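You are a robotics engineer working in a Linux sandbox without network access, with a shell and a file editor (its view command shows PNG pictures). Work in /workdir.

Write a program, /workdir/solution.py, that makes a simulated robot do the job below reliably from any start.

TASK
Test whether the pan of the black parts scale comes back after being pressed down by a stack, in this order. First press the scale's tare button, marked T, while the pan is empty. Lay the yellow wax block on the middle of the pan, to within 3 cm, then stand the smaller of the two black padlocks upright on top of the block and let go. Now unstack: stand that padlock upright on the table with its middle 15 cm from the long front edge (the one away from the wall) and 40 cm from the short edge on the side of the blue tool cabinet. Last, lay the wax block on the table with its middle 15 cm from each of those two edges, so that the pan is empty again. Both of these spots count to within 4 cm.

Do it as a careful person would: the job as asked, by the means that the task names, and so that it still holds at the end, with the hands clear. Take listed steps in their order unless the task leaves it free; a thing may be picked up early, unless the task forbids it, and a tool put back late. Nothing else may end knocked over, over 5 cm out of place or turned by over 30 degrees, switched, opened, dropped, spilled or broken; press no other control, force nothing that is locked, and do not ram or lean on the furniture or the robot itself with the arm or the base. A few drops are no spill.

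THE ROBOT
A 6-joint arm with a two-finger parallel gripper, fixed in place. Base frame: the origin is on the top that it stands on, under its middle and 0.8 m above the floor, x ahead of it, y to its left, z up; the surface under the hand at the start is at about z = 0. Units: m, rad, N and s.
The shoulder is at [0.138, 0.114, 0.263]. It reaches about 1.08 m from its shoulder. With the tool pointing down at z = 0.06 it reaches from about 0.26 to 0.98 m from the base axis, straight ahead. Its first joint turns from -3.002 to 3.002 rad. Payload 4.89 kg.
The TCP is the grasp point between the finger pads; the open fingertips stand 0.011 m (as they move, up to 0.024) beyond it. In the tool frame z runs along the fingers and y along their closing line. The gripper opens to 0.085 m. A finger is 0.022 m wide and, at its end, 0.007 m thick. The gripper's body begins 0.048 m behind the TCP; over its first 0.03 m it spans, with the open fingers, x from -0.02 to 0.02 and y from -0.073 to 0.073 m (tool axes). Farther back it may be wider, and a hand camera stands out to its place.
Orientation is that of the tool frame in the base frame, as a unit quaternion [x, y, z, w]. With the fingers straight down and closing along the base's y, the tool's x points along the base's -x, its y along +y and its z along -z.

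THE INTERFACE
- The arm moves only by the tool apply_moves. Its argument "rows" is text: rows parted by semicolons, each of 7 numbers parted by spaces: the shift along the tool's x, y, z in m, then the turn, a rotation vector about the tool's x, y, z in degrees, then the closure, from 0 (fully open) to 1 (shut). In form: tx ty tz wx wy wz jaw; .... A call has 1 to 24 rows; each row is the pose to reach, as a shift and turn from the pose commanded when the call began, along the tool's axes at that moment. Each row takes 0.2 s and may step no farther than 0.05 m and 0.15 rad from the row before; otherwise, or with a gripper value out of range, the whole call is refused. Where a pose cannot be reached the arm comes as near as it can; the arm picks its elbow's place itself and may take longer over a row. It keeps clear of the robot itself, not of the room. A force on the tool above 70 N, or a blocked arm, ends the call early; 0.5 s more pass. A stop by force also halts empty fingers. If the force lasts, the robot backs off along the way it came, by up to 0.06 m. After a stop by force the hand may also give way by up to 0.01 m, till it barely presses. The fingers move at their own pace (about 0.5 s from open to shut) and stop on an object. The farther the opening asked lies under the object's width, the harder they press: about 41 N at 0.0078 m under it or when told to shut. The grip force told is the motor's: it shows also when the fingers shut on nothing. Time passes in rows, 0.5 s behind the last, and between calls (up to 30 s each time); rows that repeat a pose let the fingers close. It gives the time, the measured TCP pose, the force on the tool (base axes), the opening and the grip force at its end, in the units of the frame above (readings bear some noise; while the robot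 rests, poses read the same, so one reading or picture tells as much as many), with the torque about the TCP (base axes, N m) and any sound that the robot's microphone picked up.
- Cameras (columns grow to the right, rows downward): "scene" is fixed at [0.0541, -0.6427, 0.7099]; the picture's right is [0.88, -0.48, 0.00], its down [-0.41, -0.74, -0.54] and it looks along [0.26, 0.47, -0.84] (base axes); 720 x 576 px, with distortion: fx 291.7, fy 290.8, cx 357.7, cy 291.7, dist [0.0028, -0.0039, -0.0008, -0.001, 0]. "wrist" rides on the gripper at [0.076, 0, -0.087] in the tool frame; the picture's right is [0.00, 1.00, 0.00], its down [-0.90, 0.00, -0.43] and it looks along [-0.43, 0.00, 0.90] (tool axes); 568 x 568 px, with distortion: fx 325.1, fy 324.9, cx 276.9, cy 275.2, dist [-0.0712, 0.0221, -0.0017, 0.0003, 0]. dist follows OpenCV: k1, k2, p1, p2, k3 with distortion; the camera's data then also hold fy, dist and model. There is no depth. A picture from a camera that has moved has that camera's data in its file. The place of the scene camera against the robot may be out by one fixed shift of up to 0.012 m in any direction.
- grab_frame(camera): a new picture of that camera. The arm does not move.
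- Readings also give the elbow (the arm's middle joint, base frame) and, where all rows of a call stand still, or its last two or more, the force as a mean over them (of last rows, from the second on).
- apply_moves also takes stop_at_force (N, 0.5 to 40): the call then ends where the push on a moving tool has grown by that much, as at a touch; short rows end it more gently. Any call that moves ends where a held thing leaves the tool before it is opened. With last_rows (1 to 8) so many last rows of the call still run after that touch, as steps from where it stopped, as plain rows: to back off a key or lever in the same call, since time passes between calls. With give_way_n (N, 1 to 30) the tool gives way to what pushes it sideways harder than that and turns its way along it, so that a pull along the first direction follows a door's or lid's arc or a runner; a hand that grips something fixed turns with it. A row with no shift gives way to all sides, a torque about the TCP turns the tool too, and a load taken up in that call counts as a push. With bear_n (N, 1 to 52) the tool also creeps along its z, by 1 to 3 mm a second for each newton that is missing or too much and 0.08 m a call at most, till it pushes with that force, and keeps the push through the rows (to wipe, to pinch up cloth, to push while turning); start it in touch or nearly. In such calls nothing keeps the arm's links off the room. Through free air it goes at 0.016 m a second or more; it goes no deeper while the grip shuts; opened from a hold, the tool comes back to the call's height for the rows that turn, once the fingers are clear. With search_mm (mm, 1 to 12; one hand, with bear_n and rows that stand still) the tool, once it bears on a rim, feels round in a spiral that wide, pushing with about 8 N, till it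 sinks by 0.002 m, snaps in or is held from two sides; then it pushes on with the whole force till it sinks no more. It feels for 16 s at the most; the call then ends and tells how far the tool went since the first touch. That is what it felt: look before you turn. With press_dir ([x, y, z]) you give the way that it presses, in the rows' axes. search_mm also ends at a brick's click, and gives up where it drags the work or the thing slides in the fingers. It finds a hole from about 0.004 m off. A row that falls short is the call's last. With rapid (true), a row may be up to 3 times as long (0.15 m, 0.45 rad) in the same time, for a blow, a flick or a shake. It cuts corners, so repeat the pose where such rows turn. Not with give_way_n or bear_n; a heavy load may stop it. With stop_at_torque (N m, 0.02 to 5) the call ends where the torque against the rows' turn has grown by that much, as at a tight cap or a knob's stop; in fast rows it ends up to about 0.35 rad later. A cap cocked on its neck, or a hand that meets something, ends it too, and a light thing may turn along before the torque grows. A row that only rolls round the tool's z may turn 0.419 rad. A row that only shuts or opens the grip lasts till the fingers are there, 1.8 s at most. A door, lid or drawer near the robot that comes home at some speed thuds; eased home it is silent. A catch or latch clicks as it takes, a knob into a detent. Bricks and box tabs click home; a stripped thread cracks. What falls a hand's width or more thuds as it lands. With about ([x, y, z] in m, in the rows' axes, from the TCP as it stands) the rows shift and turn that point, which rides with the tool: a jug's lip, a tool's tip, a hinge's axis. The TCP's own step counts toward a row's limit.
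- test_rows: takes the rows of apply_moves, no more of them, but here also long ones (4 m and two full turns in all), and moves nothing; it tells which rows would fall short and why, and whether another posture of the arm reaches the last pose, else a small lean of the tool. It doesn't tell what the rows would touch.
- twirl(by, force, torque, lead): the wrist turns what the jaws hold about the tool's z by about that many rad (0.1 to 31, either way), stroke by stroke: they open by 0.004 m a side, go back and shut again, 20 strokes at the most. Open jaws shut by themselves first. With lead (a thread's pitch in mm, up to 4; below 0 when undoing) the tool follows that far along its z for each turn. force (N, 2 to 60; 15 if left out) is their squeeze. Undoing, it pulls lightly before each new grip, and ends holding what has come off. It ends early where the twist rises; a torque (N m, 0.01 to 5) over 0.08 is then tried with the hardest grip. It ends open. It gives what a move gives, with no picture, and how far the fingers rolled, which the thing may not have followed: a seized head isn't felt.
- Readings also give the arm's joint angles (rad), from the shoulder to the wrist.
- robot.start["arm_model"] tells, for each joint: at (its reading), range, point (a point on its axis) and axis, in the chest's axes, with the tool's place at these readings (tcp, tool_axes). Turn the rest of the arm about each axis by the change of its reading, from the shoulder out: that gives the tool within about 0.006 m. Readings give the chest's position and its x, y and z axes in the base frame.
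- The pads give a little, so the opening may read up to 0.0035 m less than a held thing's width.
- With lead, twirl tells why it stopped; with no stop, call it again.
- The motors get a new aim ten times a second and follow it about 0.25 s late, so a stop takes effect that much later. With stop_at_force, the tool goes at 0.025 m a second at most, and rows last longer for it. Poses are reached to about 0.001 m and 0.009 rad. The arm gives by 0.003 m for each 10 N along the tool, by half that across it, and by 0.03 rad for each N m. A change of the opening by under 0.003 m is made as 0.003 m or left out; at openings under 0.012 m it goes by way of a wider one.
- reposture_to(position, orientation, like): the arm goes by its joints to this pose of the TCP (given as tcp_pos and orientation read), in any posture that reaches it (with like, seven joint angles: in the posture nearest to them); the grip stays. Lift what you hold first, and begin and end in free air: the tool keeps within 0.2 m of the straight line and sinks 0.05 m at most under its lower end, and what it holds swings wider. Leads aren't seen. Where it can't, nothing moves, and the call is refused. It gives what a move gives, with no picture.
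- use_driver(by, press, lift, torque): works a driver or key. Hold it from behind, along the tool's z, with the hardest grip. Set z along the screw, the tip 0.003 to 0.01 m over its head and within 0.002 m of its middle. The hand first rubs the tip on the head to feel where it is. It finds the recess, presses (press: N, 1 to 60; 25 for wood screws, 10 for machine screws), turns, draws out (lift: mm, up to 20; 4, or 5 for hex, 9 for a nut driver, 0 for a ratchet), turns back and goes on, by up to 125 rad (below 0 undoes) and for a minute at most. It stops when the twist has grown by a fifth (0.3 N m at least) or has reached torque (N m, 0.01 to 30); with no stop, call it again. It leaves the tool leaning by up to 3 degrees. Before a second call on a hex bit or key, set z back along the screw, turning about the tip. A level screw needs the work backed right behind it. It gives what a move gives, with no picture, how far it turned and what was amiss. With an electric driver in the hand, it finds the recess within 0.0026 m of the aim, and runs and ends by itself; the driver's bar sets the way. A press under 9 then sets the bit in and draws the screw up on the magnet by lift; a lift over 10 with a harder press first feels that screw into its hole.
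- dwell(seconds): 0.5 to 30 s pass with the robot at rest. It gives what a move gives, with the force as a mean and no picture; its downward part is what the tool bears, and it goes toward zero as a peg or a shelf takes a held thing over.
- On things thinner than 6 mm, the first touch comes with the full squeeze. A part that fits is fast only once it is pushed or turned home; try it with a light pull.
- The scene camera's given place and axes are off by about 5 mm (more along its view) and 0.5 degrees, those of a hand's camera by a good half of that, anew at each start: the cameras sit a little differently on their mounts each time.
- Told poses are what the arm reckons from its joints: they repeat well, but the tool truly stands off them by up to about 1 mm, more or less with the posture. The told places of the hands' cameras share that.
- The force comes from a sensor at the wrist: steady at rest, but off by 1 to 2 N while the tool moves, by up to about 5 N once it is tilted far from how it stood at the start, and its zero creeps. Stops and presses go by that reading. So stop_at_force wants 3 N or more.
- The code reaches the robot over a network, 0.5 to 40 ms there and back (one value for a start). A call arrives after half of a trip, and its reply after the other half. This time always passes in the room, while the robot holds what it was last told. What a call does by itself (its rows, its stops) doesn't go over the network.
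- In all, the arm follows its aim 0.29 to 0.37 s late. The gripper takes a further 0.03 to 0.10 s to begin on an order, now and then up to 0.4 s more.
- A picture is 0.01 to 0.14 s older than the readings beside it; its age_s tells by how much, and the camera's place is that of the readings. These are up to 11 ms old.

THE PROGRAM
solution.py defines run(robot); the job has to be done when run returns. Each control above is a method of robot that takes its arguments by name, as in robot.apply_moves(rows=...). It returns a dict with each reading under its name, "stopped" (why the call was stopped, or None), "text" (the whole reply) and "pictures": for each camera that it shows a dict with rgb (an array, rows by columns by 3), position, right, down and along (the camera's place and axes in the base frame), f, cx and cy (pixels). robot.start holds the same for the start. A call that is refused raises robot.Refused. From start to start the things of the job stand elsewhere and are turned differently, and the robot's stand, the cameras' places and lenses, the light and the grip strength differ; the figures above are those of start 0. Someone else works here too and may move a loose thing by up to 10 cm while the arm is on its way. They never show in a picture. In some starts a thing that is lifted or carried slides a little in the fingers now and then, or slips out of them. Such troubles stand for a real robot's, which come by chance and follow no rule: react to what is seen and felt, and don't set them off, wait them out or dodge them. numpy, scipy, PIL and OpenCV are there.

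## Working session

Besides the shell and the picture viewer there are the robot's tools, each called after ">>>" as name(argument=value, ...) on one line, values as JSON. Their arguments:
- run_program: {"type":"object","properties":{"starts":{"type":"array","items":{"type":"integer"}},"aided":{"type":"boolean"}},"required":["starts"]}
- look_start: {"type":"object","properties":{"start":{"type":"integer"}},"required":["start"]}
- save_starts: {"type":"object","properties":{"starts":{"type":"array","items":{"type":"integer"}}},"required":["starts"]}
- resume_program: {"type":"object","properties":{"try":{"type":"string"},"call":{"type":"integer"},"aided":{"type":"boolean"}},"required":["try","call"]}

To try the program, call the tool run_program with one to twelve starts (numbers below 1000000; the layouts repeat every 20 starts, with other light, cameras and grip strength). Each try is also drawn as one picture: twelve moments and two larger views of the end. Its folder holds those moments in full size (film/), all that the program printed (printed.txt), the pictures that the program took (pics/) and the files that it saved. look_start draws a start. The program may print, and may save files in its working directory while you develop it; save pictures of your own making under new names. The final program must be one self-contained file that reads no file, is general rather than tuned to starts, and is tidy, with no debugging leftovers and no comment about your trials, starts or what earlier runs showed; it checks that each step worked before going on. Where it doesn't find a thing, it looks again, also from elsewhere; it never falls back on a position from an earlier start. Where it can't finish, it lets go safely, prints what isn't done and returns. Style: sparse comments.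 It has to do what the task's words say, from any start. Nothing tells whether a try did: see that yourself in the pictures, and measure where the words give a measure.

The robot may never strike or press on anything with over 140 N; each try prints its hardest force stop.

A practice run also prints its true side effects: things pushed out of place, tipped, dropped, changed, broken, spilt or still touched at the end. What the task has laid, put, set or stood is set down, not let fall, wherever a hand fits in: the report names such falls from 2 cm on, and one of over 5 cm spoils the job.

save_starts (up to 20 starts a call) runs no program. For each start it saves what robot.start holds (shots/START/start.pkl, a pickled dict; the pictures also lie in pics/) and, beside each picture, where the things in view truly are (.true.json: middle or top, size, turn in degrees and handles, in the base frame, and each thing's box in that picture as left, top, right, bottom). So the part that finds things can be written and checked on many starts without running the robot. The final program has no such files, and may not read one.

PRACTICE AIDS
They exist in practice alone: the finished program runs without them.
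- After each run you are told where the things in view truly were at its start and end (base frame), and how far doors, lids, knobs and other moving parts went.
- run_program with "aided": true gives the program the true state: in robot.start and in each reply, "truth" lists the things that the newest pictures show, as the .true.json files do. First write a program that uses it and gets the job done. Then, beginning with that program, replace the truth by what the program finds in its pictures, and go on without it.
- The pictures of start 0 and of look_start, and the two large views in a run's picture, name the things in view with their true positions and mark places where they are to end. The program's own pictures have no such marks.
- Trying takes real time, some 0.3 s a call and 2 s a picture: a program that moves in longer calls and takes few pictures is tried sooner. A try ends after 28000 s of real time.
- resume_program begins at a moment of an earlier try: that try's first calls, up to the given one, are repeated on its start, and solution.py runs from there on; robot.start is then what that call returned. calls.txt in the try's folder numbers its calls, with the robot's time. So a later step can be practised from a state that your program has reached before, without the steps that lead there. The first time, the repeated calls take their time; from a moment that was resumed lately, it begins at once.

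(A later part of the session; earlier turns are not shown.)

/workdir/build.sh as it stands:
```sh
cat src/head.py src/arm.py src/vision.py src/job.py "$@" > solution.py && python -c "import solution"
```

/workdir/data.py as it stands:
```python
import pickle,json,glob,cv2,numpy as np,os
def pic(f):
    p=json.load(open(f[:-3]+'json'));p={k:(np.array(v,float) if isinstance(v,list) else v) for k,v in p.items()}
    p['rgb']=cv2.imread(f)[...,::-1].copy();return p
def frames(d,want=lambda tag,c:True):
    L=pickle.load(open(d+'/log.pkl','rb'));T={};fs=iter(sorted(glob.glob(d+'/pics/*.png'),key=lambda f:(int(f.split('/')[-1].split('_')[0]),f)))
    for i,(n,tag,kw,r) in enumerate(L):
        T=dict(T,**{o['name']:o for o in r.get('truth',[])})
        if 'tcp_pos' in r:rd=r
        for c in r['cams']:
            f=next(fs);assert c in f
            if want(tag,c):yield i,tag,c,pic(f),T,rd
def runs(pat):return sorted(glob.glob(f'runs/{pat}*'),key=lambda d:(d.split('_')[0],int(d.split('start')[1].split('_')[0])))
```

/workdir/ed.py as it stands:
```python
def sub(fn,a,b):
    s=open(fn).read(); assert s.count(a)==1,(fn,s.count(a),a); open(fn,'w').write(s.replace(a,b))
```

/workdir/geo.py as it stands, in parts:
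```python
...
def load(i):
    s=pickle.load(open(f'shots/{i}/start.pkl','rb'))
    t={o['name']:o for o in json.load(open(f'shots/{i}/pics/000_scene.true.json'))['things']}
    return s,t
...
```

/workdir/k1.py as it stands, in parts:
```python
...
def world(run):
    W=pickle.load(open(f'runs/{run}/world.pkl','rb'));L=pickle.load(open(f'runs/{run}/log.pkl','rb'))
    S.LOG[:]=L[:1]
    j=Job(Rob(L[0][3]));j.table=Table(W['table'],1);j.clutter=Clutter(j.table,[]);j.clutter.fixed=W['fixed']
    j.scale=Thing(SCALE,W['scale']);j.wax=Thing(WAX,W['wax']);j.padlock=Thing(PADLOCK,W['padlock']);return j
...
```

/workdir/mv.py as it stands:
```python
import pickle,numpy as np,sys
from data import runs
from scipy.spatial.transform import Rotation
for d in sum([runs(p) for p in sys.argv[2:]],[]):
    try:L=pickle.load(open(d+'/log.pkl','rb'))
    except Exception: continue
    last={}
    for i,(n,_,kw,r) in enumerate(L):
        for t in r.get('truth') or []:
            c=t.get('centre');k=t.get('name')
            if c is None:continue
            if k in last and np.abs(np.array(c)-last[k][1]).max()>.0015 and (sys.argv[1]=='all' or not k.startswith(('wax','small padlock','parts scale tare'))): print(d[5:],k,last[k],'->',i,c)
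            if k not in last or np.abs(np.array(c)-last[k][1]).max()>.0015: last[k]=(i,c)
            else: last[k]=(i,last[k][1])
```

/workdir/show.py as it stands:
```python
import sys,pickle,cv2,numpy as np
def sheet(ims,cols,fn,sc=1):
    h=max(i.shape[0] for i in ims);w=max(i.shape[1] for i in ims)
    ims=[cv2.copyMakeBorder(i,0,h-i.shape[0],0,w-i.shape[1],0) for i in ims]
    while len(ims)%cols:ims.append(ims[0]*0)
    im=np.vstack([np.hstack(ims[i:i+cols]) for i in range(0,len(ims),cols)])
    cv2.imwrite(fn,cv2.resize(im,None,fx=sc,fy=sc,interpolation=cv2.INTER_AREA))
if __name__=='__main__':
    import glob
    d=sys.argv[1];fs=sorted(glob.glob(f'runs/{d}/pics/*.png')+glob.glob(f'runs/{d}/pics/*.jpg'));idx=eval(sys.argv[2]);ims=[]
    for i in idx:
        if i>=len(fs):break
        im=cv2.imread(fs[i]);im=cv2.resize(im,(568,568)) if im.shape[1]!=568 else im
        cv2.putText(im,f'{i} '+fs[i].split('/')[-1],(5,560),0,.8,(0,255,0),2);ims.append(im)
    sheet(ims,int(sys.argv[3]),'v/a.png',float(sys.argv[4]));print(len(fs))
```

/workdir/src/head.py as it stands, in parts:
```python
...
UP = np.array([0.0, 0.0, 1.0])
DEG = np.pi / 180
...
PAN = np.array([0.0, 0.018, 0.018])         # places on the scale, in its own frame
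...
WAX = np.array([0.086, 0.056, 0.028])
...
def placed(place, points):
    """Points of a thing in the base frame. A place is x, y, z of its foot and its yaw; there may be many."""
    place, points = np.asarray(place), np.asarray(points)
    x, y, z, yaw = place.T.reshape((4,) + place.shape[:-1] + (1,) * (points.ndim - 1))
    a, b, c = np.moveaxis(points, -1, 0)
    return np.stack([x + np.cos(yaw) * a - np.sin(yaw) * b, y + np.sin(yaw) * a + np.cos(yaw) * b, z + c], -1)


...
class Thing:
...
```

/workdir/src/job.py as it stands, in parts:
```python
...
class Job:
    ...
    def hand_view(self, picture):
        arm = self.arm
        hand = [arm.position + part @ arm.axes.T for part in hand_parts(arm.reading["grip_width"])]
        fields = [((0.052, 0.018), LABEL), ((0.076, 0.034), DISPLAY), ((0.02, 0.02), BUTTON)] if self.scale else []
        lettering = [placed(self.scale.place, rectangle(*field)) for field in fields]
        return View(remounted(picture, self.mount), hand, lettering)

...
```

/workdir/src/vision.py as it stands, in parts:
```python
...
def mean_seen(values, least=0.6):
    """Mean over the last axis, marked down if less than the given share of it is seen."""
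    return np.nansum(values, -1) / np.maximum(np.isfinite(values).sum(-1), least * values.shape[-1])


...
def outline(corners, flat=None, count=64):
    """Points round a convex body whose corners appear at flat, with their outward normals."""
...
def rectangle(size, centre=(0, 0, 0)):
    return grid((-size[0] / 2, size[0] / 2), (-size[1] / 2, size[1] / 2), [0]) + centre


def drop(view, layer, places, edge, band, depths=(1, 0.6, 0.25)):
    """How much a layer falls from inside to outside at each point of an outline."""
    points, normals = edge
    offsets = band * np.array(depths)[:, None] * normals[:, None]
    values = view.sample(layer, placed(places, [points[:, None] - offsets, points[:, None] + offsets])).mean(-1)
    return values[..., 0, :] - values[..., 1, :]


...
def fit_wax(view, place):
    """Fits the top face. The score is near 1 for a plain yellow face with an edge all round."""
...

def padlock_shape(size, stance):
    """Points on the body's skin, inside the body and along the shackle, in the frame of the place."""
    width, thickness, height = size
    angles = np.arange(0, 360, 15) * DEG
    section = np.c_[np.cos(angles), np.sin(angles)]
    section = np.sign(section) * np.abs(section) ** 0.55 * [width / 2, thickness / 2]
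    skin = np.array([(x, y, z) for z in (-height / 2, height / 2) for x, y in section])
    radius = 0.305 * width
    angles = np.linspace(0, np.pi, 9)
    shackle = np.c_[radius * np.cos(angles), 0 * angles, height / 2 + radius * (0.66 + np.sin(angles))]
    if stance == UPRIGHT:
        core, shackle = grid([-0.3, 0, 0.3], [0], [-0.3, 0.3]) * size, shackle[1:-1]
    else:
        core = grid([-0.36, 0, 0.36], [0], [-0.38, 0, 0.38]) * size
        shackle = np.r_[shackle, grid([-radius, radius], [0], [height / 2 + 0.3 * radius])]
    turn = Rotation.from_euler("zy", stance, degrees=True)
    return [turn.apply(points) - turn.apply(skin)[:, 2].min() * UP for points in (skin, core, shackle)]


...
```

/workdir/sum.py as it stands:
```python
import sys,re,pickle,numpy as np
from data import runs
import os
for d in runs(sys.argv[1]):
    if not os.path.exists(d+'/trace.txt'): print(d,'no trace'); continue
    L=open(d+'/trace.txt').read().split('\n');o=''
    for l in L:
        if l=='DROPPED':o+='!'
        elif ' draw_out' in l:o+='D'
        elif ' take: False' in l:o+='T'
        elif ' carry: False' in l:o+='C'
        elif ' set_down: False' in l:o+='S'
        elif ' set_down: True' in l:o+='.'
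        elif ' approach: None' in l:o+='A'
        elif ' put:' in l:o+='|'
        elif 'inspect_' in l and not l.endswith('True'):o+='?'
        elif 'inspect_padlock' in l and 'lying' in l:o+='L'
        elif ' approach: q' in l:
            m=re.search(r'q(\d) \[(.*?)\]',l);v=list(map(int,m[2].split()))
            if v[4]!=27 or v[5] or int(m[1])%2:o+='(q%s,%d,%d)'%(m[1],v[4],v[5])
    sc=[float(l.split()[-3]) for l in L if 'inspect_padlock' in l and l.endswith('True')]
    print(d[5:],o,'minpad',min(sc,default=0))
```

>>> run_program(starts=[27,47,9,35,18,56], aided=true)

```text
start 27: the program ran to its end; ended at 403 s after 203 calls; force stops 0; side effects: none; picture: runs/015_start27/film.png
truly, at the start (base frame, m): parts scale tare button middle [0.954, -0.481, 0.019], slid to -0.0 (shut 0.0, open 0.002); wax block middle [0.632, -0.563, 0.014], turned -1.0 degrees; parts scale pan top [0.989, -0.369, 0.018], turned -45.0 degrees; small padlock middle [0.444, 0.045, 0.017], turned -170.0 degrees; wooden table top top [0.442, 0.018, 0.0], turned -45.0 degrees; small padlock shackle middle [0.444, 0.045, 0.044], slid to 0.0001 (shut 0.0, open 0.008); seventeen millimetre spanner middle [0.434, 0.162, 0.003], turned -64.0 degrees; nineteen millimetre spanner middle [0.525, 0.189, 0.004], turned -95.0 degrees; big padlock shackle middle [0.634, -0.121, 0.052], slid to 0.0001 (shut 0.0, open 0.011); twenty-two millimetre spanner middle [0.266, 0.0, 0.004], turned -43.0 degrees; big padlock middle [0.635, -0.122, 0.019], turned -37.0 degrees; twenty-four millimetre spanner middle [0.467, -0.19, 0.005], turned 136.0 degrees; small padlock key middle [0.368, 0.324, 0.001], turned 25.0 degrees; big padlock key middle [0.312, 0.339, 0.001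], turned 65.0 degrees
truly, at the end (base frame, m): parts scale tare button middle [0.954, -0.481, 0.019], slid to -0.0 (shut 0.0, open 0.002); wax block middle [0.688, -0.631, 0.014], turned 1.0 degrees; small padlock middle [0.511, -0.454, 0.017], turned -171.0 degrees; wooden table top top [0.442, 0.018, 0.0], turned -45.0 degrees; small padlock shackle middle [0.512, -0.454, 0.044], slid to 0.0001 (shut 0.0, open 0.008); wing nut middle [0.739, -0.428, 0.018], turned -45.0 degrees; small lock nut middle [0.679, -0.367, 0.012], turned -45.0 degrees; large lock nut middle [0.619, -0.307, 0.013], turned -45.0 degrees; nut middle [0.813, -0.264, 0.018], turned -45.0 degrees; parts scale middle [0.976, -0.381, 0.009], turned -45.0 degrees; washer middle [0.784, -0.243, 0.015], turned -45.0 degrees; steel parts dish middle [0.806, -0.24, 0.021], turned -45.0 degrees
truly, parts that move: parts scale tare button slides from 0 (shut) to 2 (open) mm: -0 at the start, -0 to 0.8 on the way, -0 at the end; small padlock shackle slides from 0 (shut) to 8 (open) mm: 0.1 at the start, 0.1 to 0.1 on the way, 0.1 at the end; big padlock shackle slides from 0 (shut) to 11 (open) mm: 0.1 at the start, 0.1 to 0.1 on the way, 0.1 at the end; blue padlock shackle slides from 0 (shut) to 9 (open) mm: 0.1 at the start, 0.1 to 0.1 on the way, 0.1 at the end; wooden box lid turns from 0 (shut) to 105 (open) degrees: -0 at the start, -0 to -0 on the way, -0 at the end; hasp turns from 0 (shut) to 175 (open) degrees: 0 at the start, 0 to 0 on the way, 0 at the end; green padlock shackle slides from 0 (shut) to 8 (open) mm: 0.1 at the start, 0.1 to 0.1 on the way, 0.1 at the end; bench lamp switch slides from 0 (shut) to 2 (open) mm: -0 at the start, -0 to -0 on the way, -0 at the end
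Done.

start 47: the program ran to its end; ended at 1002 s after 515 calls; force stops 0; side effects: none; picture: runs/015_start47/film.png
truly, at the start (base frame, m): wax block middle [0.632, -0.563, 0.014], turned -1.0 degrees; parts scale pan top [0.989, -0.369, 0.018], turned -45.0 degrees; small padlock middle [0.444, 0.045, 0.017], turned -170.0 degrees; wooden table top top [0.442, 0.018, 0.0], turned -45.0 degrees; big padlock shackle middle [0.634, -0.121, 0.052], slid to 0.0001 (shut 0.0, open 0.011); big padlock middle [0.635, -0.122, 0.019], turned -37.0 degrees; twenty-four millimetre spanner middle [0.467, -0.19, 0.005], turned 136.0 degrees; small padlock shackle middle [0.444, 0.045, 0.044], slid to 0.0001 (shut 0.0, open 0.008); large lock nut middle [0.619, -0.307, 0.013], turned -45.0 degrees; washer middle [0.784, -0.243, 0.015], turned -45.0 degrees; bolt middle [0.818, -0.22, 0.023], turned -35.0 degrees; steel parts dish middle [0.806, -0.24, 0.021], turned -45.0 degrees; small lock nut middle [0.679, -0.367, 0.012], turned -45.0 degrees; nut middle [0.813, -0.264, 0.018], turned -45.0 degrees; seventeen millimetre spanner middle [0.434, 0.162, 0.003], turned -64.0 degrees; nineteen millimetre spanner middle [0.525, 0.189, 0.004], turned -95.0 degrees
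truly, at the end (base frame, m): wax block middle [0.687, -0.631, 0.014], turned 8.0 degrees; parts scale pan top [0.989, -0.369, 0.018], turned -45.0 degrees; small padlock middle [0.51, -0.454, 0.017], turned -170.0 degrees; wooden table top top [0.442, 0.018, 0.0], turned -45.0 degrees; small padlock shackle middle [0.511, -0.454, 0.044], slid to 0.0001 (shut 0.0, open 0.008); wing nut middle [0.739, -0.428, 0.018], turned -45.0 degrees; small lock nut middle [0.679, -0.367, 0.012], turned -45.0 degrees; parts scale middle [0.976, -0.381, 0.009], turned -45.0 degrees
truly, parts that move: big padlock shackle slides from 0 (shut) to 11 (open) mm: 0.1 at the start, 0.1 to 0.1 on the way, 0.1 at the end; small padlock shackle slides from 0 (shut) to 8 (open) mm: 0.1 at the start, -0 to 0.1 on the way, 0.1 at the end; blue padlock shackle slides from 0 (shut) to 9 (open) mm: 0.1 at the start, 0.1 to 0.1 on the way, 0.1 at the end; hasp turns from 0 (shut) to 175 (open) degrees: 0 at the start, 0 to 0 on the way, 0 at the end; green padlock shackle slides from 0 (shut) to 8 (open) mm: 0.1 at the start, 0.1 to 0.1 on the way, 0.1 at the end; parts scale tare button slides from 0 (shut) to 2 (open) mm: -0 at the start, -0 to -0 on the way, -0 at the end; bench lamp switch slides from 0 (shut) to 2 (open) mm: -0 at the start, -0 to -0 on the way, -0 at the end; degreaser spray trigger turns from 0 (shut) to 20 (open) degrees: -0 at the start, -0 to -0 on the way, -0 at the end
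Done.

start 9: the program ran to its end; ended at 873 s after 447 calls; force stops 0; side effects: none; picture: runs/015_start9/film.png
truly, at the start (base frame, m): parts scale tare button middle [0.883, -0.41, 0.019], slid to -0.0 (shut 0.0, open 0.002); wax block middle [0.654, -0.483, 0.014], turned -62.0 degrees; parts scale pan top [0.918, -0.298, 0.018], turned -45.0 degrees; small padlock middle [0.373, 0.116, 0.017], turned -170.0 degrees; wooden table top top [0.371, 0.089, 0.0], turned -45.0 degrees; big padlock shackle middle [0.563, -0.05, 0.052], slid to 0.0001 (shut 0.0, open 0.011); big padlock middle [0.564, -0.051, 0.019], turned -37.0 degrees; twenty-four millimetre spanner middle [0.397, -0.119, 0.005], turned 136.0 degrees; large lock nut middle [0.548, -0.237, 0.013], turned -45.0 degrees; small padlock shackle middle [0.374, 0.116, 0.044], slid to 0.0001 (shut 0.0, open 0.008); washer middle [0.713, -0.172, 0.015], turned -45.0 degrees; bolt middle [0.747, -0.15, 0.023], turned -35.0 degrees; small lock nut middle [0.608, -0.297, 0.012], turned -45.0 degrees; steel parts dish middle [0.735, -0.169, 0.021], turned -45.0 degrees; nut middle [0.743, -0.193, 0.018], turned -45.0 degrees; wing nut middle [0.668, -0.357, 0.018], turned -45.0 degrees
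truly, at the end (base frame, m): wax block middle [0.617, -0.56, 0.014], turned -135.0 degrees; parts scale pan top [0.918, -0.298, 0.018], turned -45.0 degrees; small padlock middle [0.439, -0.383, 0.017], turned 50.0 degrees; wooden table top top [0.371, 0.089, 0.0], turned -45.0 degrees; wing nut middle [0.668, -0.357, 0.018], turned -45.0 degrees; small padlock shackle middle [0.439, -0.384, 0.044], slid to 0.0001 (shut 0.0, open 0.008); small lock nut middle [0.608, -0.297, 0.012], turned -45.0 degrees; large lock nut middle [0.548, -0.237, 0.013], turned -45.0 degrees; parts scale middle [0.905, -0.311, 0.009], turned -45.0 degrees
truly, parts that move: parts scale tare button slides from 0 (shut) to 2 (open) mm: -0 at the start, -0 to 1.6 on the way, -0 at the end; big padlock shackle slides from 0 (shut) to 11 (open) mm: 0.1 at the start, 0.1 to 0.1 on the way, 0.1 at the end; small padlock shackle slides from 0 (shut) to 8 (open) mm: 0.1 at the start, 0.1 to 0.1 on the way, 0.1 at the end; blue padlock shackle slides from 0 (shut) to 9 (open) mm: 0.1 at the start, 0.1 to 0.1 on the way, 0.1 at the end; bench lamp switch slides from 0 (shut) to 2 (open) mm: -0 at the start, -0 to -0 on the way, -0 at the end; small padlock cylinder turns from 0 (shut) to 75 (open) degrees: -0 at the start, -0 to -0 on the way, -0 at the end
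Done.

start 35: the program ran to its end; ended at 573 s after 271 calls; force stops 0; side effects: none; picture: runs/015_start35/film.png
truly, at the start (base frame, m): parts scale tare button middle [0.919, -0.517, 0.019], slid to -0.0 (shut 0.0, open 0.002); wax block middle [0.492, -0.665, 0.014], turned -11.0 degrees; parts scale pan top [0.953, -0.404, 0.018], turned -45.0 degrees; small padlock middle [0.408, 0.01, 0.017], turned -170.0 degrees; wooden table top top [0.407, -0.018, 0.0], turned -45.0 degrees; big padlock shackle middle [0.599, -0.156, 0.052], slid to 0.0001 (shut 0.0, open 0.011); big padlock middle [0.599, -0.157, 0.019], turned -37.0 degrees; small padlock shackle middle [0.409, 0.01, 0.044], slid to 0.0001 (shut 0.0, open 0.008); nineteen millimetre spanner middle [0.489, 0.153, 0.004], turned -95.0 degrees; seventeen millimetre spanner middle [0.399, 0.126, 0.003], turned -64.0 degrees; bolt middle [0.782, -0.256, 0.023], turned -35.0 degrees; twenty-four millimetre spanner middle [0.432, -0.225, 0.005], turned 136.0 degrees; washer middle [0.748, -0.278, 0.015], turned -45.0 degrees; bench lamp plug middle [0.911, 0.204, 0.1], turned -45.0 degrees; steel parts dish middle [0.771, -0.275, 0.021], turned -45.0 degrees; nut middle [0.778, -0.3, 0.018], turned -45.0 degrees
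truly, at the end (base frame, m): parts scale tare button middle [0.919, -0.517, 0.019], slid to -0.0 (shut 0.0, open 0.002); wax block middle [0.651, -0.666, 0.014], turned -10.0 degrees; small padlock middle [0.473, -0.49, 0.017], turned -74.0 degrees; wooden table top top [0.407, -0.018, 0.0], turned -45.0 degrees; small padlock shackle middle [0.473, -0.489, 0.044], slid to 0.0001 (shut 0.0, open 0.008); wing nut middle [0.704, -0.463, 0.018], turned -45.0 degrees; small lock nut middle [0.644, -0.403, 0.012], turned -45.0 degrees; nut middle [0.778, -0.3, 0.018], turned -45.0 degrees; parts scale middle [0.941, -0.417, 0.009], turned -45.0 degrees; steel parts dish middle [0.771, -0.275, 0.021], turned -45.0 degrees
truly, parts that move: parts scale tare button slides from 0 (shut) to 2 (open) mm: -0 at the start, -0 to 1.5 on the way, -0 at the end; big padlock shackle slides from 0 (shut) to 11 (open) mm: 0.1 at the start, 0.1 to 0.1 on the way, 0.1 at the end; small padlock shackle slides from 0 (shut) to 8 (open) mm: 0.1 at the start, -0 to 0.1 on the way, 0.1 at the end; blue padlock shackle slides from 0 (shut) to 9 (open) mm: 0.1 at the start, 0.1 to 0.1 on the way, 0.1 at the end; bench lamp switch slides from 0 (shut) to 2 (open) mm: -0 at the start, -0 to -0 on the way, -0 at the end; small padlock cylinder turns from 0 (shut) to 75 (open) degrees: -0 at the start, -0 to -0 on the way, -0 at the end
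Done.

start 18: the program ran to its end; ended at 800 s after 430 calls; force stops 0; side effects: none; picture: runs/015_start18/film.png
truly, at the start (base frame, m): parts scale tare button middle [0.883, -0.41, 0.019], slid to -0.0 (shut 0.0, open 0.002); wax block middle [0.465, -0.46, 0.014], turned -72.0 degrees; parts scale pan top [0.918, -0.298, 0.018], turned -45.0 degrees; small padlock middle [0.373, 0.116, 0.017], turned -170.0 degrees; wooden table top top [0.371, 0.089, 0.0], turned -45.0 degrees; large lock nut middle [0.548, -0.237, 0.013], turned -45.0 degrees; big padlock shackle middle [0.563, -0.05, 0.052], slid to 0.0001 (shut 0.0, open 0.011); small lock nut middle [0.608, -0.297, 0.012], turned -45.0 degrees; big padlock middle [0.564, -0.051, 0.019], turned -37.0 degrees; washer middle [0.713, -0.172, 0.015], turned -45.0 degrees; nut middle [0.743, -0.193, 0.018], turned -45.0 degrees; wing nut middle [0.668, -0.357, 0.018], turned -45.0 degrees; steel parts dish middle [0.735, -0.169, 0.021], turned -45.0 degrees; bolt middle [0.747, -0.15, 0.023], turned -35.0 degrees; twenty-four millimetre spanner middle [0.397, -0.119, 0.005], turned 136.0 degrees; small padlock shackle middle [0.374, 0.116, 0.044], slid to 0.0001 (shut 0.0, open 0.008)
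truly, at the end (base frame, m): wax block middle [0.616, -0.56, 0.014], turned -70.0 degrees; small padlock middle [0.438, -0.383, 0.017], turned -170.0 degrees; wooden table top top [0.371, 0.089, 0.0], turned -45.0 degrees; wing nut middle [0.668, -0.357, 0.018], turned -45.0 degrees; small padlock shackle middle [0.439, -0.383, 0.044], slid to 0.0001 (shut 0.0, open 0.008); large lock nut middle [0.548, -0.237, 0.013], turned -45.0 degrees; parts scale middle [0.905, -0.311, 0.009], turned -45.0 degrees
truly, parts that move: parts scale tare button slides from 0 (shut) to 2 (open) mm: -0 at the start, -0 to 1.4 on the way, -0 at the end; big padlock shackle slides from 0 (shut) to 11 (open) mm: 0.1 at the start, 0.1 to 0.1 on the way, 0.1 at the end; small padlock shackle slides from 0 (shut) to 8 (open) mm: 0.1 at the start, 0.1 to 0.1 on the way, 0.1 at the end; blue padlock shackle slides from 0 (shut) to 9 (open) mm: 0.1 at the start, 0.1 to 0.1 on the way, 0.1 at the end; bench lamp switch slides from 0 (shut) to 2 (open) mm: -0 at the start, -0 to -0 on the way, -0 at the end; small padlock cylinder turns from 0 (shut) to 75 (open) degrees: -0 at the start, -0 to -0 on the way, -0 at the end
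Done.

start 56: the program ran to its end; ended at 625 s after 318 calls; force stops 0; side effects: none; picture: runs/015_start56/film.png
truly, at the start (base frame, m): parts scale tare button middle [0.954, -0.481, 0.019], slid to -0.0 (shut 0.0, open 0.002); wax block middle [0.571, -0.443, 0.014], turned -119.0 degrees; parts scale pan top [0.989, -0.369, 0.018], turned -45.0 degrees; small padlock middle [0.444, 0.045, 0.017], turned -170.0 degrees; wooden table top top [0.442, 0.018, 0.0], turned -45.0 degrees; twenty-four millimetre spanner middle [0.467, -0.19, 0.005], turned 136.0 degrees; large lock nut middle [0.619, -0.307, 0.013], turned -45.0 degrees; small lock nut middle [0.679, -0.367, 0.012], turned -45.0 degrees; big padlock shackle middle [0.634, -0.121, 0.052], slid to 0.0001 (shut 0.0, open 0.011); wing nut middle [0.739, -0.428, 0.018], turned -45.0 degrees; big padlock middle [0.635, -0.122, 0.019], turned -37.0 degrees
truly, at the end (base frame, m): parts scale tare button middle [0.954, -0.481, 0.019], slid to -0.0 (shut 0.0, open 0.002); wax block middle [0.688, -0.629, 0.014], turned 175.0 degrees; small padlock middle [0.511, -0.452, 0.017], turned 176.0 degrees; wooden table top top [0.442, 0.018, 0.0], turned -45.0 degrees; small padlock shackle middle [0.512, -0.452, 0.044], slid to 0.0001 (shut 0.0, open 0.008); wing nut middle [0.739, -0.428, 0.018], turned -45.0 degrees; small lock nut middle [0.679, -0.367, 0.012], turned -45.0 degrees; large lock nut middle [0.619, -0.307, 0.013], turned -45.0 degrees; nut middle [0.813, -0.264, 0.018], turned -45.0 degrees; parts scale middle [0.976, -0.381, 0.009], turned -45.0 degrees; washer middle [0.784, -0.243, 0.015], turned -45.0 degrees; steel parts dish middle [0.806, -0.24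, 0.021], turned -45.0 degrees
truly, parts that move: parts scale tare button slides from 0 (shut) to 2 (open) mm: -0 at the start, -0 to 1.6 on the way, -0 at the end; big padlock shackle slides from 0 (shut) to 11 (open) mm: 0.1 at the start, 0.1 to 0.1 on the way, 0.1 at the end; small padlock shackle slides from 0 (shut) to 8 (open) mm: 0.1 at the start, -0 to 0.1 on the way, 0.1 at the end; blue padlock shackle slides from 0 (shut) to 9 (open) mm: 0.1 at the start, 0.1 to 0.1 on the way, 0.1 at the end; hasp turns from 0 (shut) to 175 (open) degrees: 0 at the start, 0 to 0 on the way, 0 at the end; bench lamp switch slides from 0 (shut) to 2 (open) mm: -0 at the start, -0 to -0 on the way, -0 at the end; small padlock cylinder turns from 0 (shut) to 75 (open) degrees: -0 at the start, -0 to -0 on the way, -0 at the end
Done.
```

```bash
cd /workdir && cp -r src src_015 && python - <<'EOF'
from ed import sub
sub('sum.py',"        elif ' draw_out' in l","        elif l.startswith('SHIFTED'):o+='{%s}'%l[9:-4].replace(' ','')\n        elif ' draw_out' in l")
EOF
python sum.py 015; python mv.py other 015; cat dbt.py; python dbt.py 015 | cut -c1-200 | head -40; cat > g1.py <<'EOF'
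import sys,pickle,numpy as np
from data import runs
for d in runs(sys.argv[1]):
    T=open(d+'/trace.txt').read().split('\n');L=pickle.load(open(d+'/log.pkl','rb'))
    for a,b in zip(T,T[1:]):
        if 'carry: True' in a and 'glimpse_wax' in b:
            k=int(b.split()[0]);t=[t['centre'] for t in L[k][3]['truth'] if t['name']=='wax block']
            print(d[5:],b[:70],t,L[k-1][3]['tcp_pos'])
EOF
python g1.py 015
```

```text
015_start9 C.{6.17.}|CLCL(q2,52,0).C|.{-29.-36.}|.L|?LCL(q2,52,0)DLCL(q2,52,0).CCL(q2,52,0).C.|.|C.|.|C.||| minpad 0.8
015_start18 .{3.33.}|.L|LDLCL.L(q2,52,0)CL(q2,52,0).|.{17.-27.}|CL.L(q2,52,0)CL(q2,52,0).CL|.|LCLCL.L(q2,52,0)..|.|CC.||| minpad 1.08
015_start27 (q0,33,0).{8.-17.}|C.|(q0,33,0).{-18.-0.}|.|.|.||| minpad 1.13
015_start35 .{40.36.}|.|.{-19.-22.}|.L|L(q3,27,-3)DL(q3,27,0).L(q2,52,0).|.|.|.|.||| minpad 1.05
015_start47 .{-0.-28.}|.|.{-6.33.}|.??????|???????(q3,27,3)DL(q3,27,3)TL(q3,27,3)DL(q3,27,3)TL(q3,27,3)DL(q3,27,3)TL(q3,27,3)DL(q3,27,0)TL(q1,-30,-3)DL(q3,27,0).L(q2,52,0).|.|.|.|(q0,33,0).||| minpad 1.12
015_start56 .{-40.-37.}|CL(q2,52,0)..|.|.{13.22.}|CL(q1,15,0).L(q2,52,0)CL(q2,52,0)..|.|.|.|.||| minpad 1.15
import sys,re,pickle,numpy as np
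from data import runs
for d in runs(sys.argv[1]):
    L=pickle.load(open(d+'/log.pkl','rb'));T={};TT=[]
    for l in L: T=dict(T,**{o['name']:o for o in l[3].get('truth',[])});TT.append(T)
    prev=None
    for l in open(d+'/trace.txt'):
        l=l.strip()
        if ('inspect_padlock' in l or 'inspect_wax' in l):
            i=int(l.split()[0]);t=TT[i].get('small padlock' if 'padlock' in l else 'wax block')
            m=re.search(r'\[(.*?)\]',l);e=np.hypot(*(np.array(m[1].split()[:2],float)-np.array(t['centre'][:2])*1000)) if m else 999
            bad=not l.endswith('True') or e>6 or 4<t['tilt']<86
            if bad and (t['centre']!=prev or e<20 or l.endswith('True')): print(d[-3:],l[:90],'| true',t['centre'],t['yaw'],t['tilt'])
            if bad:prev=t['centre']
rt9 183 p59 t361 inspect_padlock: [ 943 -277   18   58] lyingE 0.78 -> False | true [0.943, -0.277, 0.037] -34.0 90
t47 127 p43 t252 inspect_padlock: [ 996 -372   18   78] lyingP 0.77 -> False | true [0.995, -0.373, 0.036] 173.0 38
t47 135 p47 t269 inspect_padlock: [ 996 -372   18   83] lyingP 0.78 -> False | true [0.995, -0.373, 0.036] 173.0 38
t47 163 p61 t325 inspect_padlock: [ 996 -373   18   79] lyingP 0.73 -> False | true [0.995, -0.373, 0.036] 173.0 38
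t47 196 p77 t379 inspect_padlock: [ 997 -372   18   78] lyingP 0.76 -> False | true [0.995, -0.373, 0.036] 173.0 38
t47 204 p81 t394 inspect_padlock: [ 996 -372   18   83] lyingP 0.75 -> False | true [0.995, -0.373, 0.036] 173.0 38
t47 216 p87 t419 inspect_padlock: [ 996 -372   18   78] lyingP 0.76 -> False | true [0.995, -0.373, 0.036] 173.0 38
t47 238 p98 t463 inspect_padlock: [ 996 -372   18   81] lyingP 0.78 -> False | true [0.995, -0.373, 0.036] 173.0 38
t47 252 p105 t494 inspect_padlock: [ 996 -372   18   80] lyingP 0.76 -> False | true [0.995, -0.373, 0.036] 173.0 38
t47 292 p122 t559 inspect_padlock: [ 997 -370   18   81] lyingP 1.12 -> True | true [0.996, -0.37, 0.033] 175.0 57
t47 304 p126 t580 inspect_padlock: [ 996 -371   18   80] lyingP 1.22 -> True | true [0.996, -0.37, 0.033] 175.0 57
t47 319 p131 t608 inspect_padlock: [ 996 -369   18   84] lyingP 1.42 -> True | true [0.996, -0.369, 0.032] 175.0 64
t47 331 p135 t628 inspect_padlock: [ 996 -369   18   83] lyingP 1.44 -> True | true [0.996, -0.369, 0.032] 175.0 65
015_start9 130 p42 t258 glimpse_wax: [ 931 -273   18   52] 0.68 | [ 973 -240    9 [[0.924, -0.28, 0.032]] [0.9109, -0.2998, 0.0968]
015_start9 168 p53 t339 glimpse_wax: [1030 -254    0  -44] 0.29 | [ 996 -245    9 [[0.889, -0.333, 0.032]] [0.9129, -0.3028, 0.1235]
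015_start9 383 p117 t763 glimpse_wax: [ 918 -299   18   53] 0.57 | [1022 -245     [[0.918, -0.297, 0.032]] [0.9129, -0.3023, 0.0972]
015_start18  74 p28 t145 glimpse_wax: [ 854 -459    0  -43] 0.46 | [ 864 -442    9 [[0.921, -0.264, 0.032]] [0.9157, -0.2925, 0.0972]
015_start18 258 p81 t496 glimpse_wax: [ 934 -325   18  -55] 0.82 | [ 948 -346   18 [[0.935, -0.326, 0.032]] [0.9157, -0.2921, 0.0965]
015_start18 354 p108 t668 glimpse_wax: [1020 -246    9  -46] 0.18 | [1019 -241     [[0.918, -0.298, 0.032]] [0.9119, -0.2995, 0.0965]
015_start27 108 p40 t215 glimpse_wax: [ 997 -390   18    1] 0.92 | [1037 -407   18 [[0.998, -0.388, 0.032]] [0.9853, -0.3661, 0.0972]
015_start27 149 p51 t306 glimpse_wax: [1089 -319    9  -46] 0.15 | [1055 -312    9 [[0.972, -0.371, 0.032]] [0.9827, -0.3717, 0.0977]
015_start35  76 p28 t156 glimpse_wax: [ 992 -369   18  -11] 1.00 | [1023 -364    9 [[0.994, -0.368, 0.032]] [0.946, -0.4041, 0.0967]
015_start35 119 p39 t251 glimpse_wax: [1066 -360    0  -44] 0.14 | [1055 -352    9 [[0.936, -0.426, 0.032]] [0.9461, -0.404, 0.0973]
015_start35 215 p65 t464 glimpse_wax: [ 952 -406   18   -9] 0.59 | [1059 -352    0 [[0.953, -0.404, 0.032]] [0.9486, -0.3998, 0.0963]
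015_start47  77 p29 t156 glimpse_wax: [ 989 -398   18  -10] 0.98 | [1025 -418   18 [[0.989, -0.397, 0.032]] [0.9844, -0.3644, 0.0974]
015_start47 118 p40 t243 glimpse_wax: [1091 -319    9  -45] 0.08 | [1067 -303    9 [[0.983, -0.336, 0.032]] [0.983, -0.3706, 0.0968]
015_start47 461 p171 t904 glimpse_wax: [ 991 -372   18    9] 0.60 | [1091 -320     [[0.99, -0.369, 0.032]] [0.9841, -0.3703, 0.0968]
015_start56 107 p37 t220 glimpse_wax: [1090 -315    9  -46] 0.20 | [1082 -327    9 [[0.949, -0.405, 0.032]] [0.9821, -0.3671, 0.0967]
015_start56 226 p71 t458 glimpse_wax: [1001 -345   18   -4] 0.93 | [1042 -264    0 [[1.002, -0.344, 0.032]] [0.9814, -0.3677, 0.0965]
015_start56 264 p82 t531 glimpse_wax: [ 989 -366   18   -5] 0.59 | [1066 -317    9 [[0.988, -0.367, 0.032]] [0.9818, -0.3676, 0.0963]
```

```bash
cd /workdir && cat data.py && cat > g2.py <<'EOF'
from k1 import *
from data import runs,frames
from show import sheet
ims=[]
for d in runs(sys.argv[1]):
    T=open(d+'/trace.txt').read().split('\n');j=world(d[5:]);j.mount=pickle.load(open(d+'/world.pkl','rb'))['mount'];pan=placed(j.scale.place,PAN)
    want=[int(b.split()[1][1:]) for a,b in zip(T,T[1:]) if 'carry: True' in a and 'glimpse_wax' in b]
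    for k,f in enumerate(itertools.islice(frames(d),max(want)+1)):
        if k not in want:continue
        j.arm.reading=f[5];v=j.hand_view(f[3]);w=f[4]['wax block']
        g=fit_wax(v,np.r_[pan,w['yaw']*DEG]);print(d[5:],k,'true off',np.round((w['centre'][:2]-pan[:2])*1000),'fit off',np.round((g.place[:2]-pan[:2])*1000),round(g.score,2))
        ims.append(np.ascontiguousarray(f[3]['rgb'][...,::-1]))
sheet(ims,6,'v/a.png',.5)
EOF
python g2.py 015
```

```text
import pickle,json,glob,cv2,numpy as np,os
def pic(f):
    p=json.load(open(f[:-3]+'json'));p={k:(np.array(v,float) if isinstance(v,list) else v) for k,v in p.items()}
    p['rgb']=cv2.imread(f)[...,::-1].copy();return p
def frames(d,want=lambda tag,c:True):
    L=pickle.load(open(d+'/log.pkl','rb'));T={};fs=iter(sorted(glob.glob(d+'/pics/*.png'),key=lambda f:(int(f.split('/')[-1].split('_')[0]),f)))
    for i,(n,tag,kw,r) in enumerate(L):
        T=dict(T,**{o['name']:o for o in r.get('truth',[])})
        if 'tcp_pos' in r:rd=r
        for c in r['cams']:
            f=next(fs);assert c in f
            if want(tag,c):yield i,tag,c,pic(f),T,rd
def runs(pat):return sorted(glob.glob(f'runs/{pat}*'),key=lambda d:(d.split('_')[0],int(d.split('start')[1].split('_')[0])))
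015_start9 42 true off [ 7. 18.] fit off [ 4. 10.] 0.47
015_start9 53 true off [-28. -35.] fit off [1. 4.] 0.0
015_start9 117 true off [1. 1.] fit off [-1.  2.] 0.0
015_start18 28 true off [ 3. 34.] fit off [-9. -1.] 0.0
015_start18 81 true off [ 17. -28.] fit off [  9. -18.] 0.53
015_start18 108 true off [ 0. -0.] fit off [2. 2.] 0.0
015_start27 40 true off [ 10. -18.] fit off [ -3. -20.] 0.45
015_start27 51 true off [-16.  -1.] fit off [-1. -1.] 0.0
015_start35 28 true off [42. 36.] fit off [4. 9.] 0.0
015_start35 39 true off [-16. -22.] fit off [1. 8.] 0.0
015_start35 65 true off [ 1. -0.] fit off [ 0. -2.] 0.59
015_start47 29 true off [  0. -27.] fit off [ 7. -3.] 0.1
015_start47 40 true off [-6. 34.] fit off [ 4. -2.] 0.0
015_start47 171 true off [1. 1.] fit off [ 2. -1.] 0.6
015_start56 37 true off [-39. -38.] fit off [1. 0.] 0.0
015_start56 71 true off [14. 23.] fit off [7. 7.] 0.13
015_start56 82 true off [ 0. -0.] fit off [1. 0.] 0.59
```

View /workdir/v/a.png

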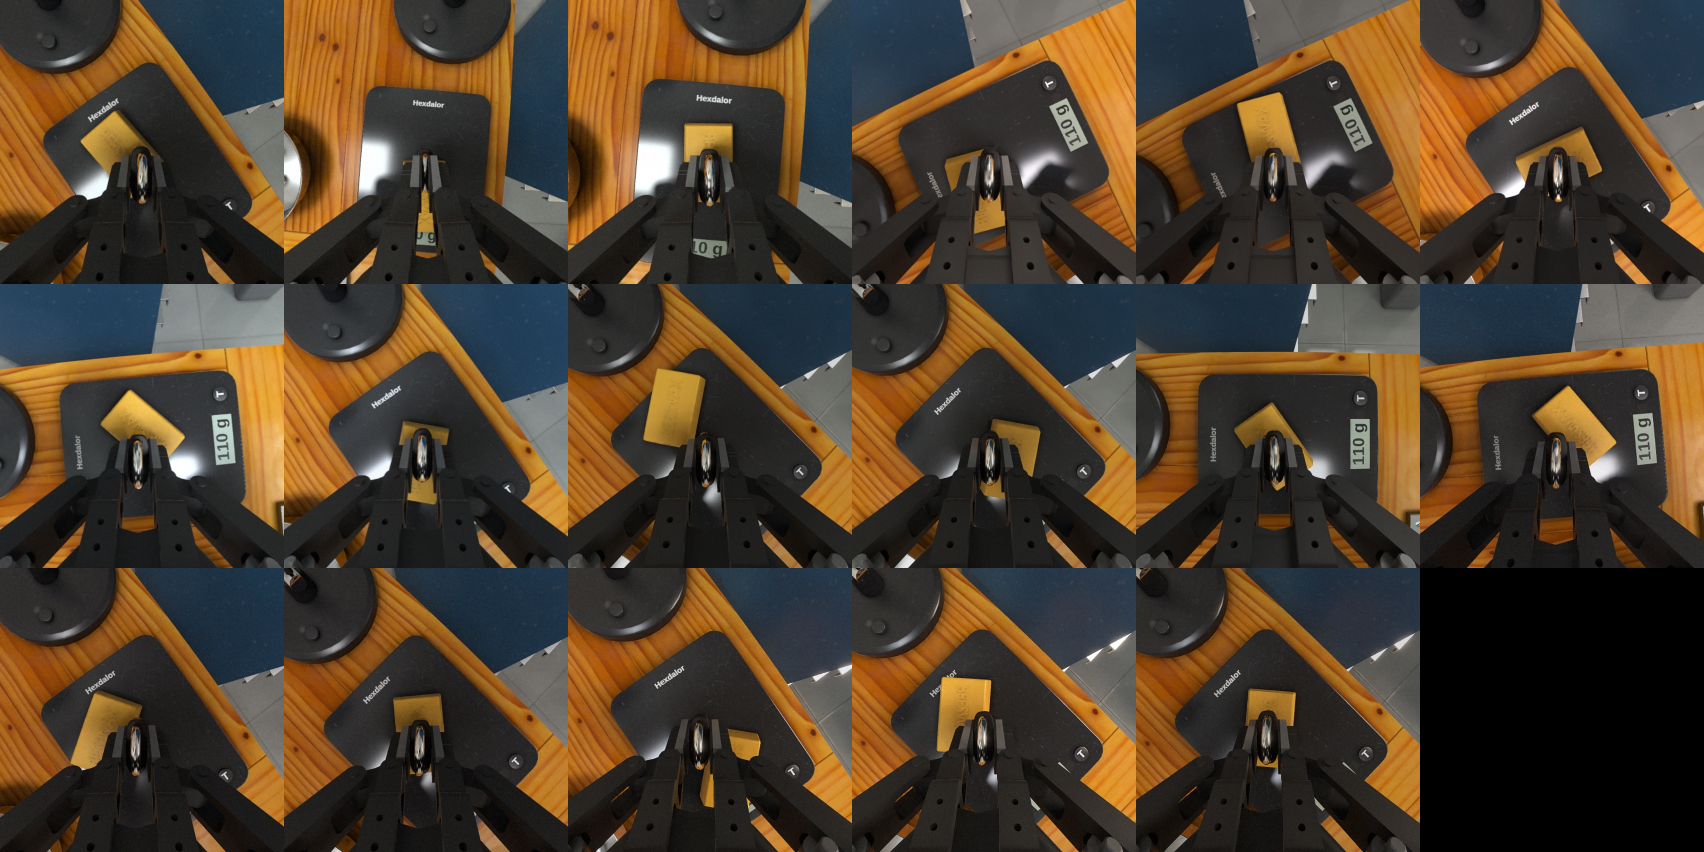

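```bash
cd /workdir && cat > /tmp/p4.py <<'EOF'
from ed import sub
sub('src/vision.py','''def padlock_shape(''','''def unmoved(view, wax):
    """Whether what shows of the block on the black pan still fills its outline."""
    edge = outline(rectangle(WAX, 0.75 * WAX[2] * UP))
    return mean_seen(drop(view, "warm", wax.place, edge, 0.009, [1]), 0.25)


def padlock_shape(''')
sub('g2.py',"round(g.score,2))","round(unmoved(v,Thing(WAX,np.r_[pan,w['yaw']*DEG])),2))")
EOF
PYTHONPATH=. python /tmp/p4.py; sh build.sh src/trace.py; python g2.py 015; grep -v glimpse_wax runs/015_start47/trace.txt | grep -v small_padlocks | sed -n 38,110p | cut -c1-150; python crop.py "[('015_start47',[43,122,131,135,140,149])]"
```

```text
015_start9 42 true off [ 7. 18.] fit off [ 4. 10.] 0.4
015_start9 53 true off [-28. -35.] fit off [1. 4.] -0.04
015_start9 117 true off [1. 1.] fit off [-1.  2.] 0.8
015_start18 28 true off [ 3. 34.] fit off [-9. -1.] -0.06
015_start18 81 true off [ 17. -28.] fit off [  9. -18.] 0.48
015_start18 108 true off [ 0. -0.] fit off [2. 2.] 0.86
015_start27 40 true off [ 10. -18.] fit off [ -3. -20.] 0.26
015_start27 51 true off [-16.  -1.] fit off [-1. -1.] 0.14
015_start35 28 true off [42. 36.] fit off [4. 9.] 0.0
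015_start35 39 true off [-16. -22.] fit off [1. 8.] -0.1
015_start35 65 true off [ 1. -0.] fit off [ 0. -2.] 0.87
015_start47 29 true off [  0. -27.] fit off [ 7. -3.] 0.2
015_start47 40 true off [-6. 34.] fit off [ 4. -2.] 0.0
015_start47 171 true off [1. 1.] fit off [ 2. -1.] 0.79
015_start56 37 true off [-39. -38.] fit off [1. 0.] -0.02
015_start56 71 true off [14. 23.] fit off [7. 7.] 0.05
015_start56 82 true off [ 0. -0.] fit off [1. 0.] 0.9
110 p38 t225 plan: q0 [ 584 -467   35   10   27    0] -> [ 983 -371   81   10   27    0]
112 p39 t230 approach: q0 [ 584 -467   35   10   27    0] -> [ 983 -371   81   10   27    0]
115 p39 t235 take: True w=0.0151 None
117 p39 t243 carry: True w=0.0151 None
119 p40 t246 set_down: True w=0.0151 row's line, as far along as the tool got
119 p40 t246 deliver: True
127 p43 t252 inspect_padlock: [ 996 -372   18   78] lyingP 0.77 -> False
135 p47 t269 inspect_padlock: [ 996 -372   18   83] lyingP 0.78 -> False
141 p50 t283 inspect_padlock: None -> None
149 p54 t298 inspect_padlock: None -> None
163 p61 t325 inspect_padlock: [ 996 -373   18   79] lyingP 0.73 -> False
189 p74 t365 inspect_padlock: None -> None
189 p74 t365 put: False
196 p77 t379 inspect_padlock: [ 997 -372   18   78] lyingP 0.76 -> False
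204 p81 t394 inspect_padlock: [ 996 -372   18   83] lyingP 0.75 -> False
216 p87 t419 inspect_padlock: [ 996 -372   18   78] lyingP 0.76 -> False
224 p91 t436 inspect_padlock: None -> None
238 p98 t463 inspect_padlock: [ 996 -372   18   81] lyingP 0.78 -> False
252 p105 t494 inspect_padlock: [ 996 -372   18   80] lyingP 0.76 -> False
276 p117 t529 inspect_padlock: None -> None
276 p117 t529 plan: q3 [ 994 -361   45  351   27    3] -> [ 587 -453   27    0   27    0]
279 p118 t539 plan: q3 [ 990 -368   45  364   27    3] -> [ 586 -453   27    5   27    0]
281 p119 t541 approach: q3 [ 990 -368   45  364   27    3] -> [ 586 -453   27    5   27    0]
286 p119 t553 draw_out: None
292 p122 t559 inspect_padlock: [ 997 -370   18   81] lyingP 1.12 -> True
292 p122 t559 plan: q3 [ 994 -358   45  351   27    3] -> [ 587 -453   27    0   27    0]
294 p123 t567 approach: q3 [ 994 -358   45  351   27    3] -> [ 587 -453   27    0   27    0]
296 p123 t571 take: False w=0.0803 row's line, as far along as the tool got
304 p126 t580 inspect_padlock: [ 996 -371   18   80] lyingP 1.22 -> True
304 p126 t580 plan: q3 [ 994 -360   45  350   27    3] -> [ 587 -453   27    0   27    0]
306 p127 t588 plan: q3 [ 992 -359   45  357   27    3] -> [ 587 -453   27    0   27    0]
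308 p128 t590 approach: q3 [ 992 -359   45  357   27    3] -> [ 587 -453   27    0   27    0]
313 p128 t601 draw_out: None
319 p131 t608 inspect_padlock: [ 996 -369   18   84] lyingP 1.42 -> True
319 p131 t608 plan: q3 [ 993 -358   45  354   27    3] -> [ 587 -453   27    0   27    0]
321 p132 t615 approach: q3 [ 993 -358   45  354   27    3] -> [ 587 -453   27    0   27    0]
323 p132 t619 take: False w=0.0799 row's line, as far along as the tool got
331 p135 t628 inspect_padlock: [ 996 -369   18   83] lyingP 1.44 -> True
331 p135 t628 plan: q3 [ 993 -358   45  352   27    3] -> [ 587 -453   27    0   27    0]
333 p136 t636 approach: q3 [ 993 -358   45  352   27    3] -> [ 587 -453   27    0   27    0]
338 p136 t648 draw_out: None
344 p139 t654 inspect_padlock: [ 991 -397   18   81] lying 1.35 -> True
344 p139 t654 plan: q3 [ 988 -386   45  351   27    3] -> [ 587 -453   27    0   27    0]
346 p140 t662 approach: q3 [ 988 -386   45  351   27    3] -> [ 587 -453   27    0   27    0]
349 p140 t668 take: False w=0.0464 None
357 p143 t677 inspect_padlock: [ 992 -381   18   78] lying 1.34 -> True
357 p143 t677 plan: q3 [ 991 -370   45  353   27    3] -> [ 588 -453   27    0   27    0]
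359 p144 t685 approach: q3 [ 991 -370   45  353   27    3] -> [ 588 -453   27    0   27    0]
364 p144 t695 draw_out: None
370 p147 t702 inspect_padlock: [ 994 -400   18   78] lying 1.35 -> True
370 p147 t702 plan: q3 [ 992 -389   43  348   27    0] -> [ 587 -453   25    0   27    0]
372 p148 t710 approach: q3 [ 992 -389   43  348   27    0] -> [ 587 -453   25    0   27    0]
375 p148 t715 take: False w=0.0461 None
383 p151 t725 inspect_padlock: [ 999 -384   18   72] lying 1.34 -> True
383 p151 t725 plan: q1 [ 998 -372   45  152  -30   -3] -> [ 584 -453   27  180  -30    0]
386 p152 t741 approach: q1 [ 998 -372   45  152  -30   -3] -> [ 584 -453   27  180  -30    0]
392 p152 t759 draw_out: None
398 p155 t765 inspect_padlock: [ 994 -400   18  432] lying 1.37 -> True
398 p155 t765 plan: q3 [ 994 -388   43  702   27    0] -> [ 587 -453   25    0   27    0]
400 p156 t774 approach: q3 [ 994 -388   43  702   27    0] -> [ 587 -453   25    0   27    0]
403 p156 t779 take: True w=0.0572 None
405 p156 t788 carry: True w=0.0572 None
406 p156 t790 set_down: True w=0.0572 row's line, as far along as the tool got
406 p156 t790 deliver: True
414 p159 t800 inspect_padlock: [ 592 -465    0   90] lying 1.33 -> True
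414 p159 t800 plan: q2 [ 592 -455   25  270   52    0] -> [ 591 -481   26  270  -38    0]
418 p160 t814 approach: q2 [ 592 -455   25  270   52    0] -> [ 591 -481   26  270  -38    0]
421 p160 t820 take: True w=0.0382 None
423 p160 t828 carry: True w=0.0382 None
424 p160 t830 set_down: True w=0.0382 row's line, as far along as the tool got
424 p160 t830 deliver: True
432 p163 t841 inspect_padlock: [ 592 -465    0    0] 1.28 -> True
432 p163 t841 put: True
```

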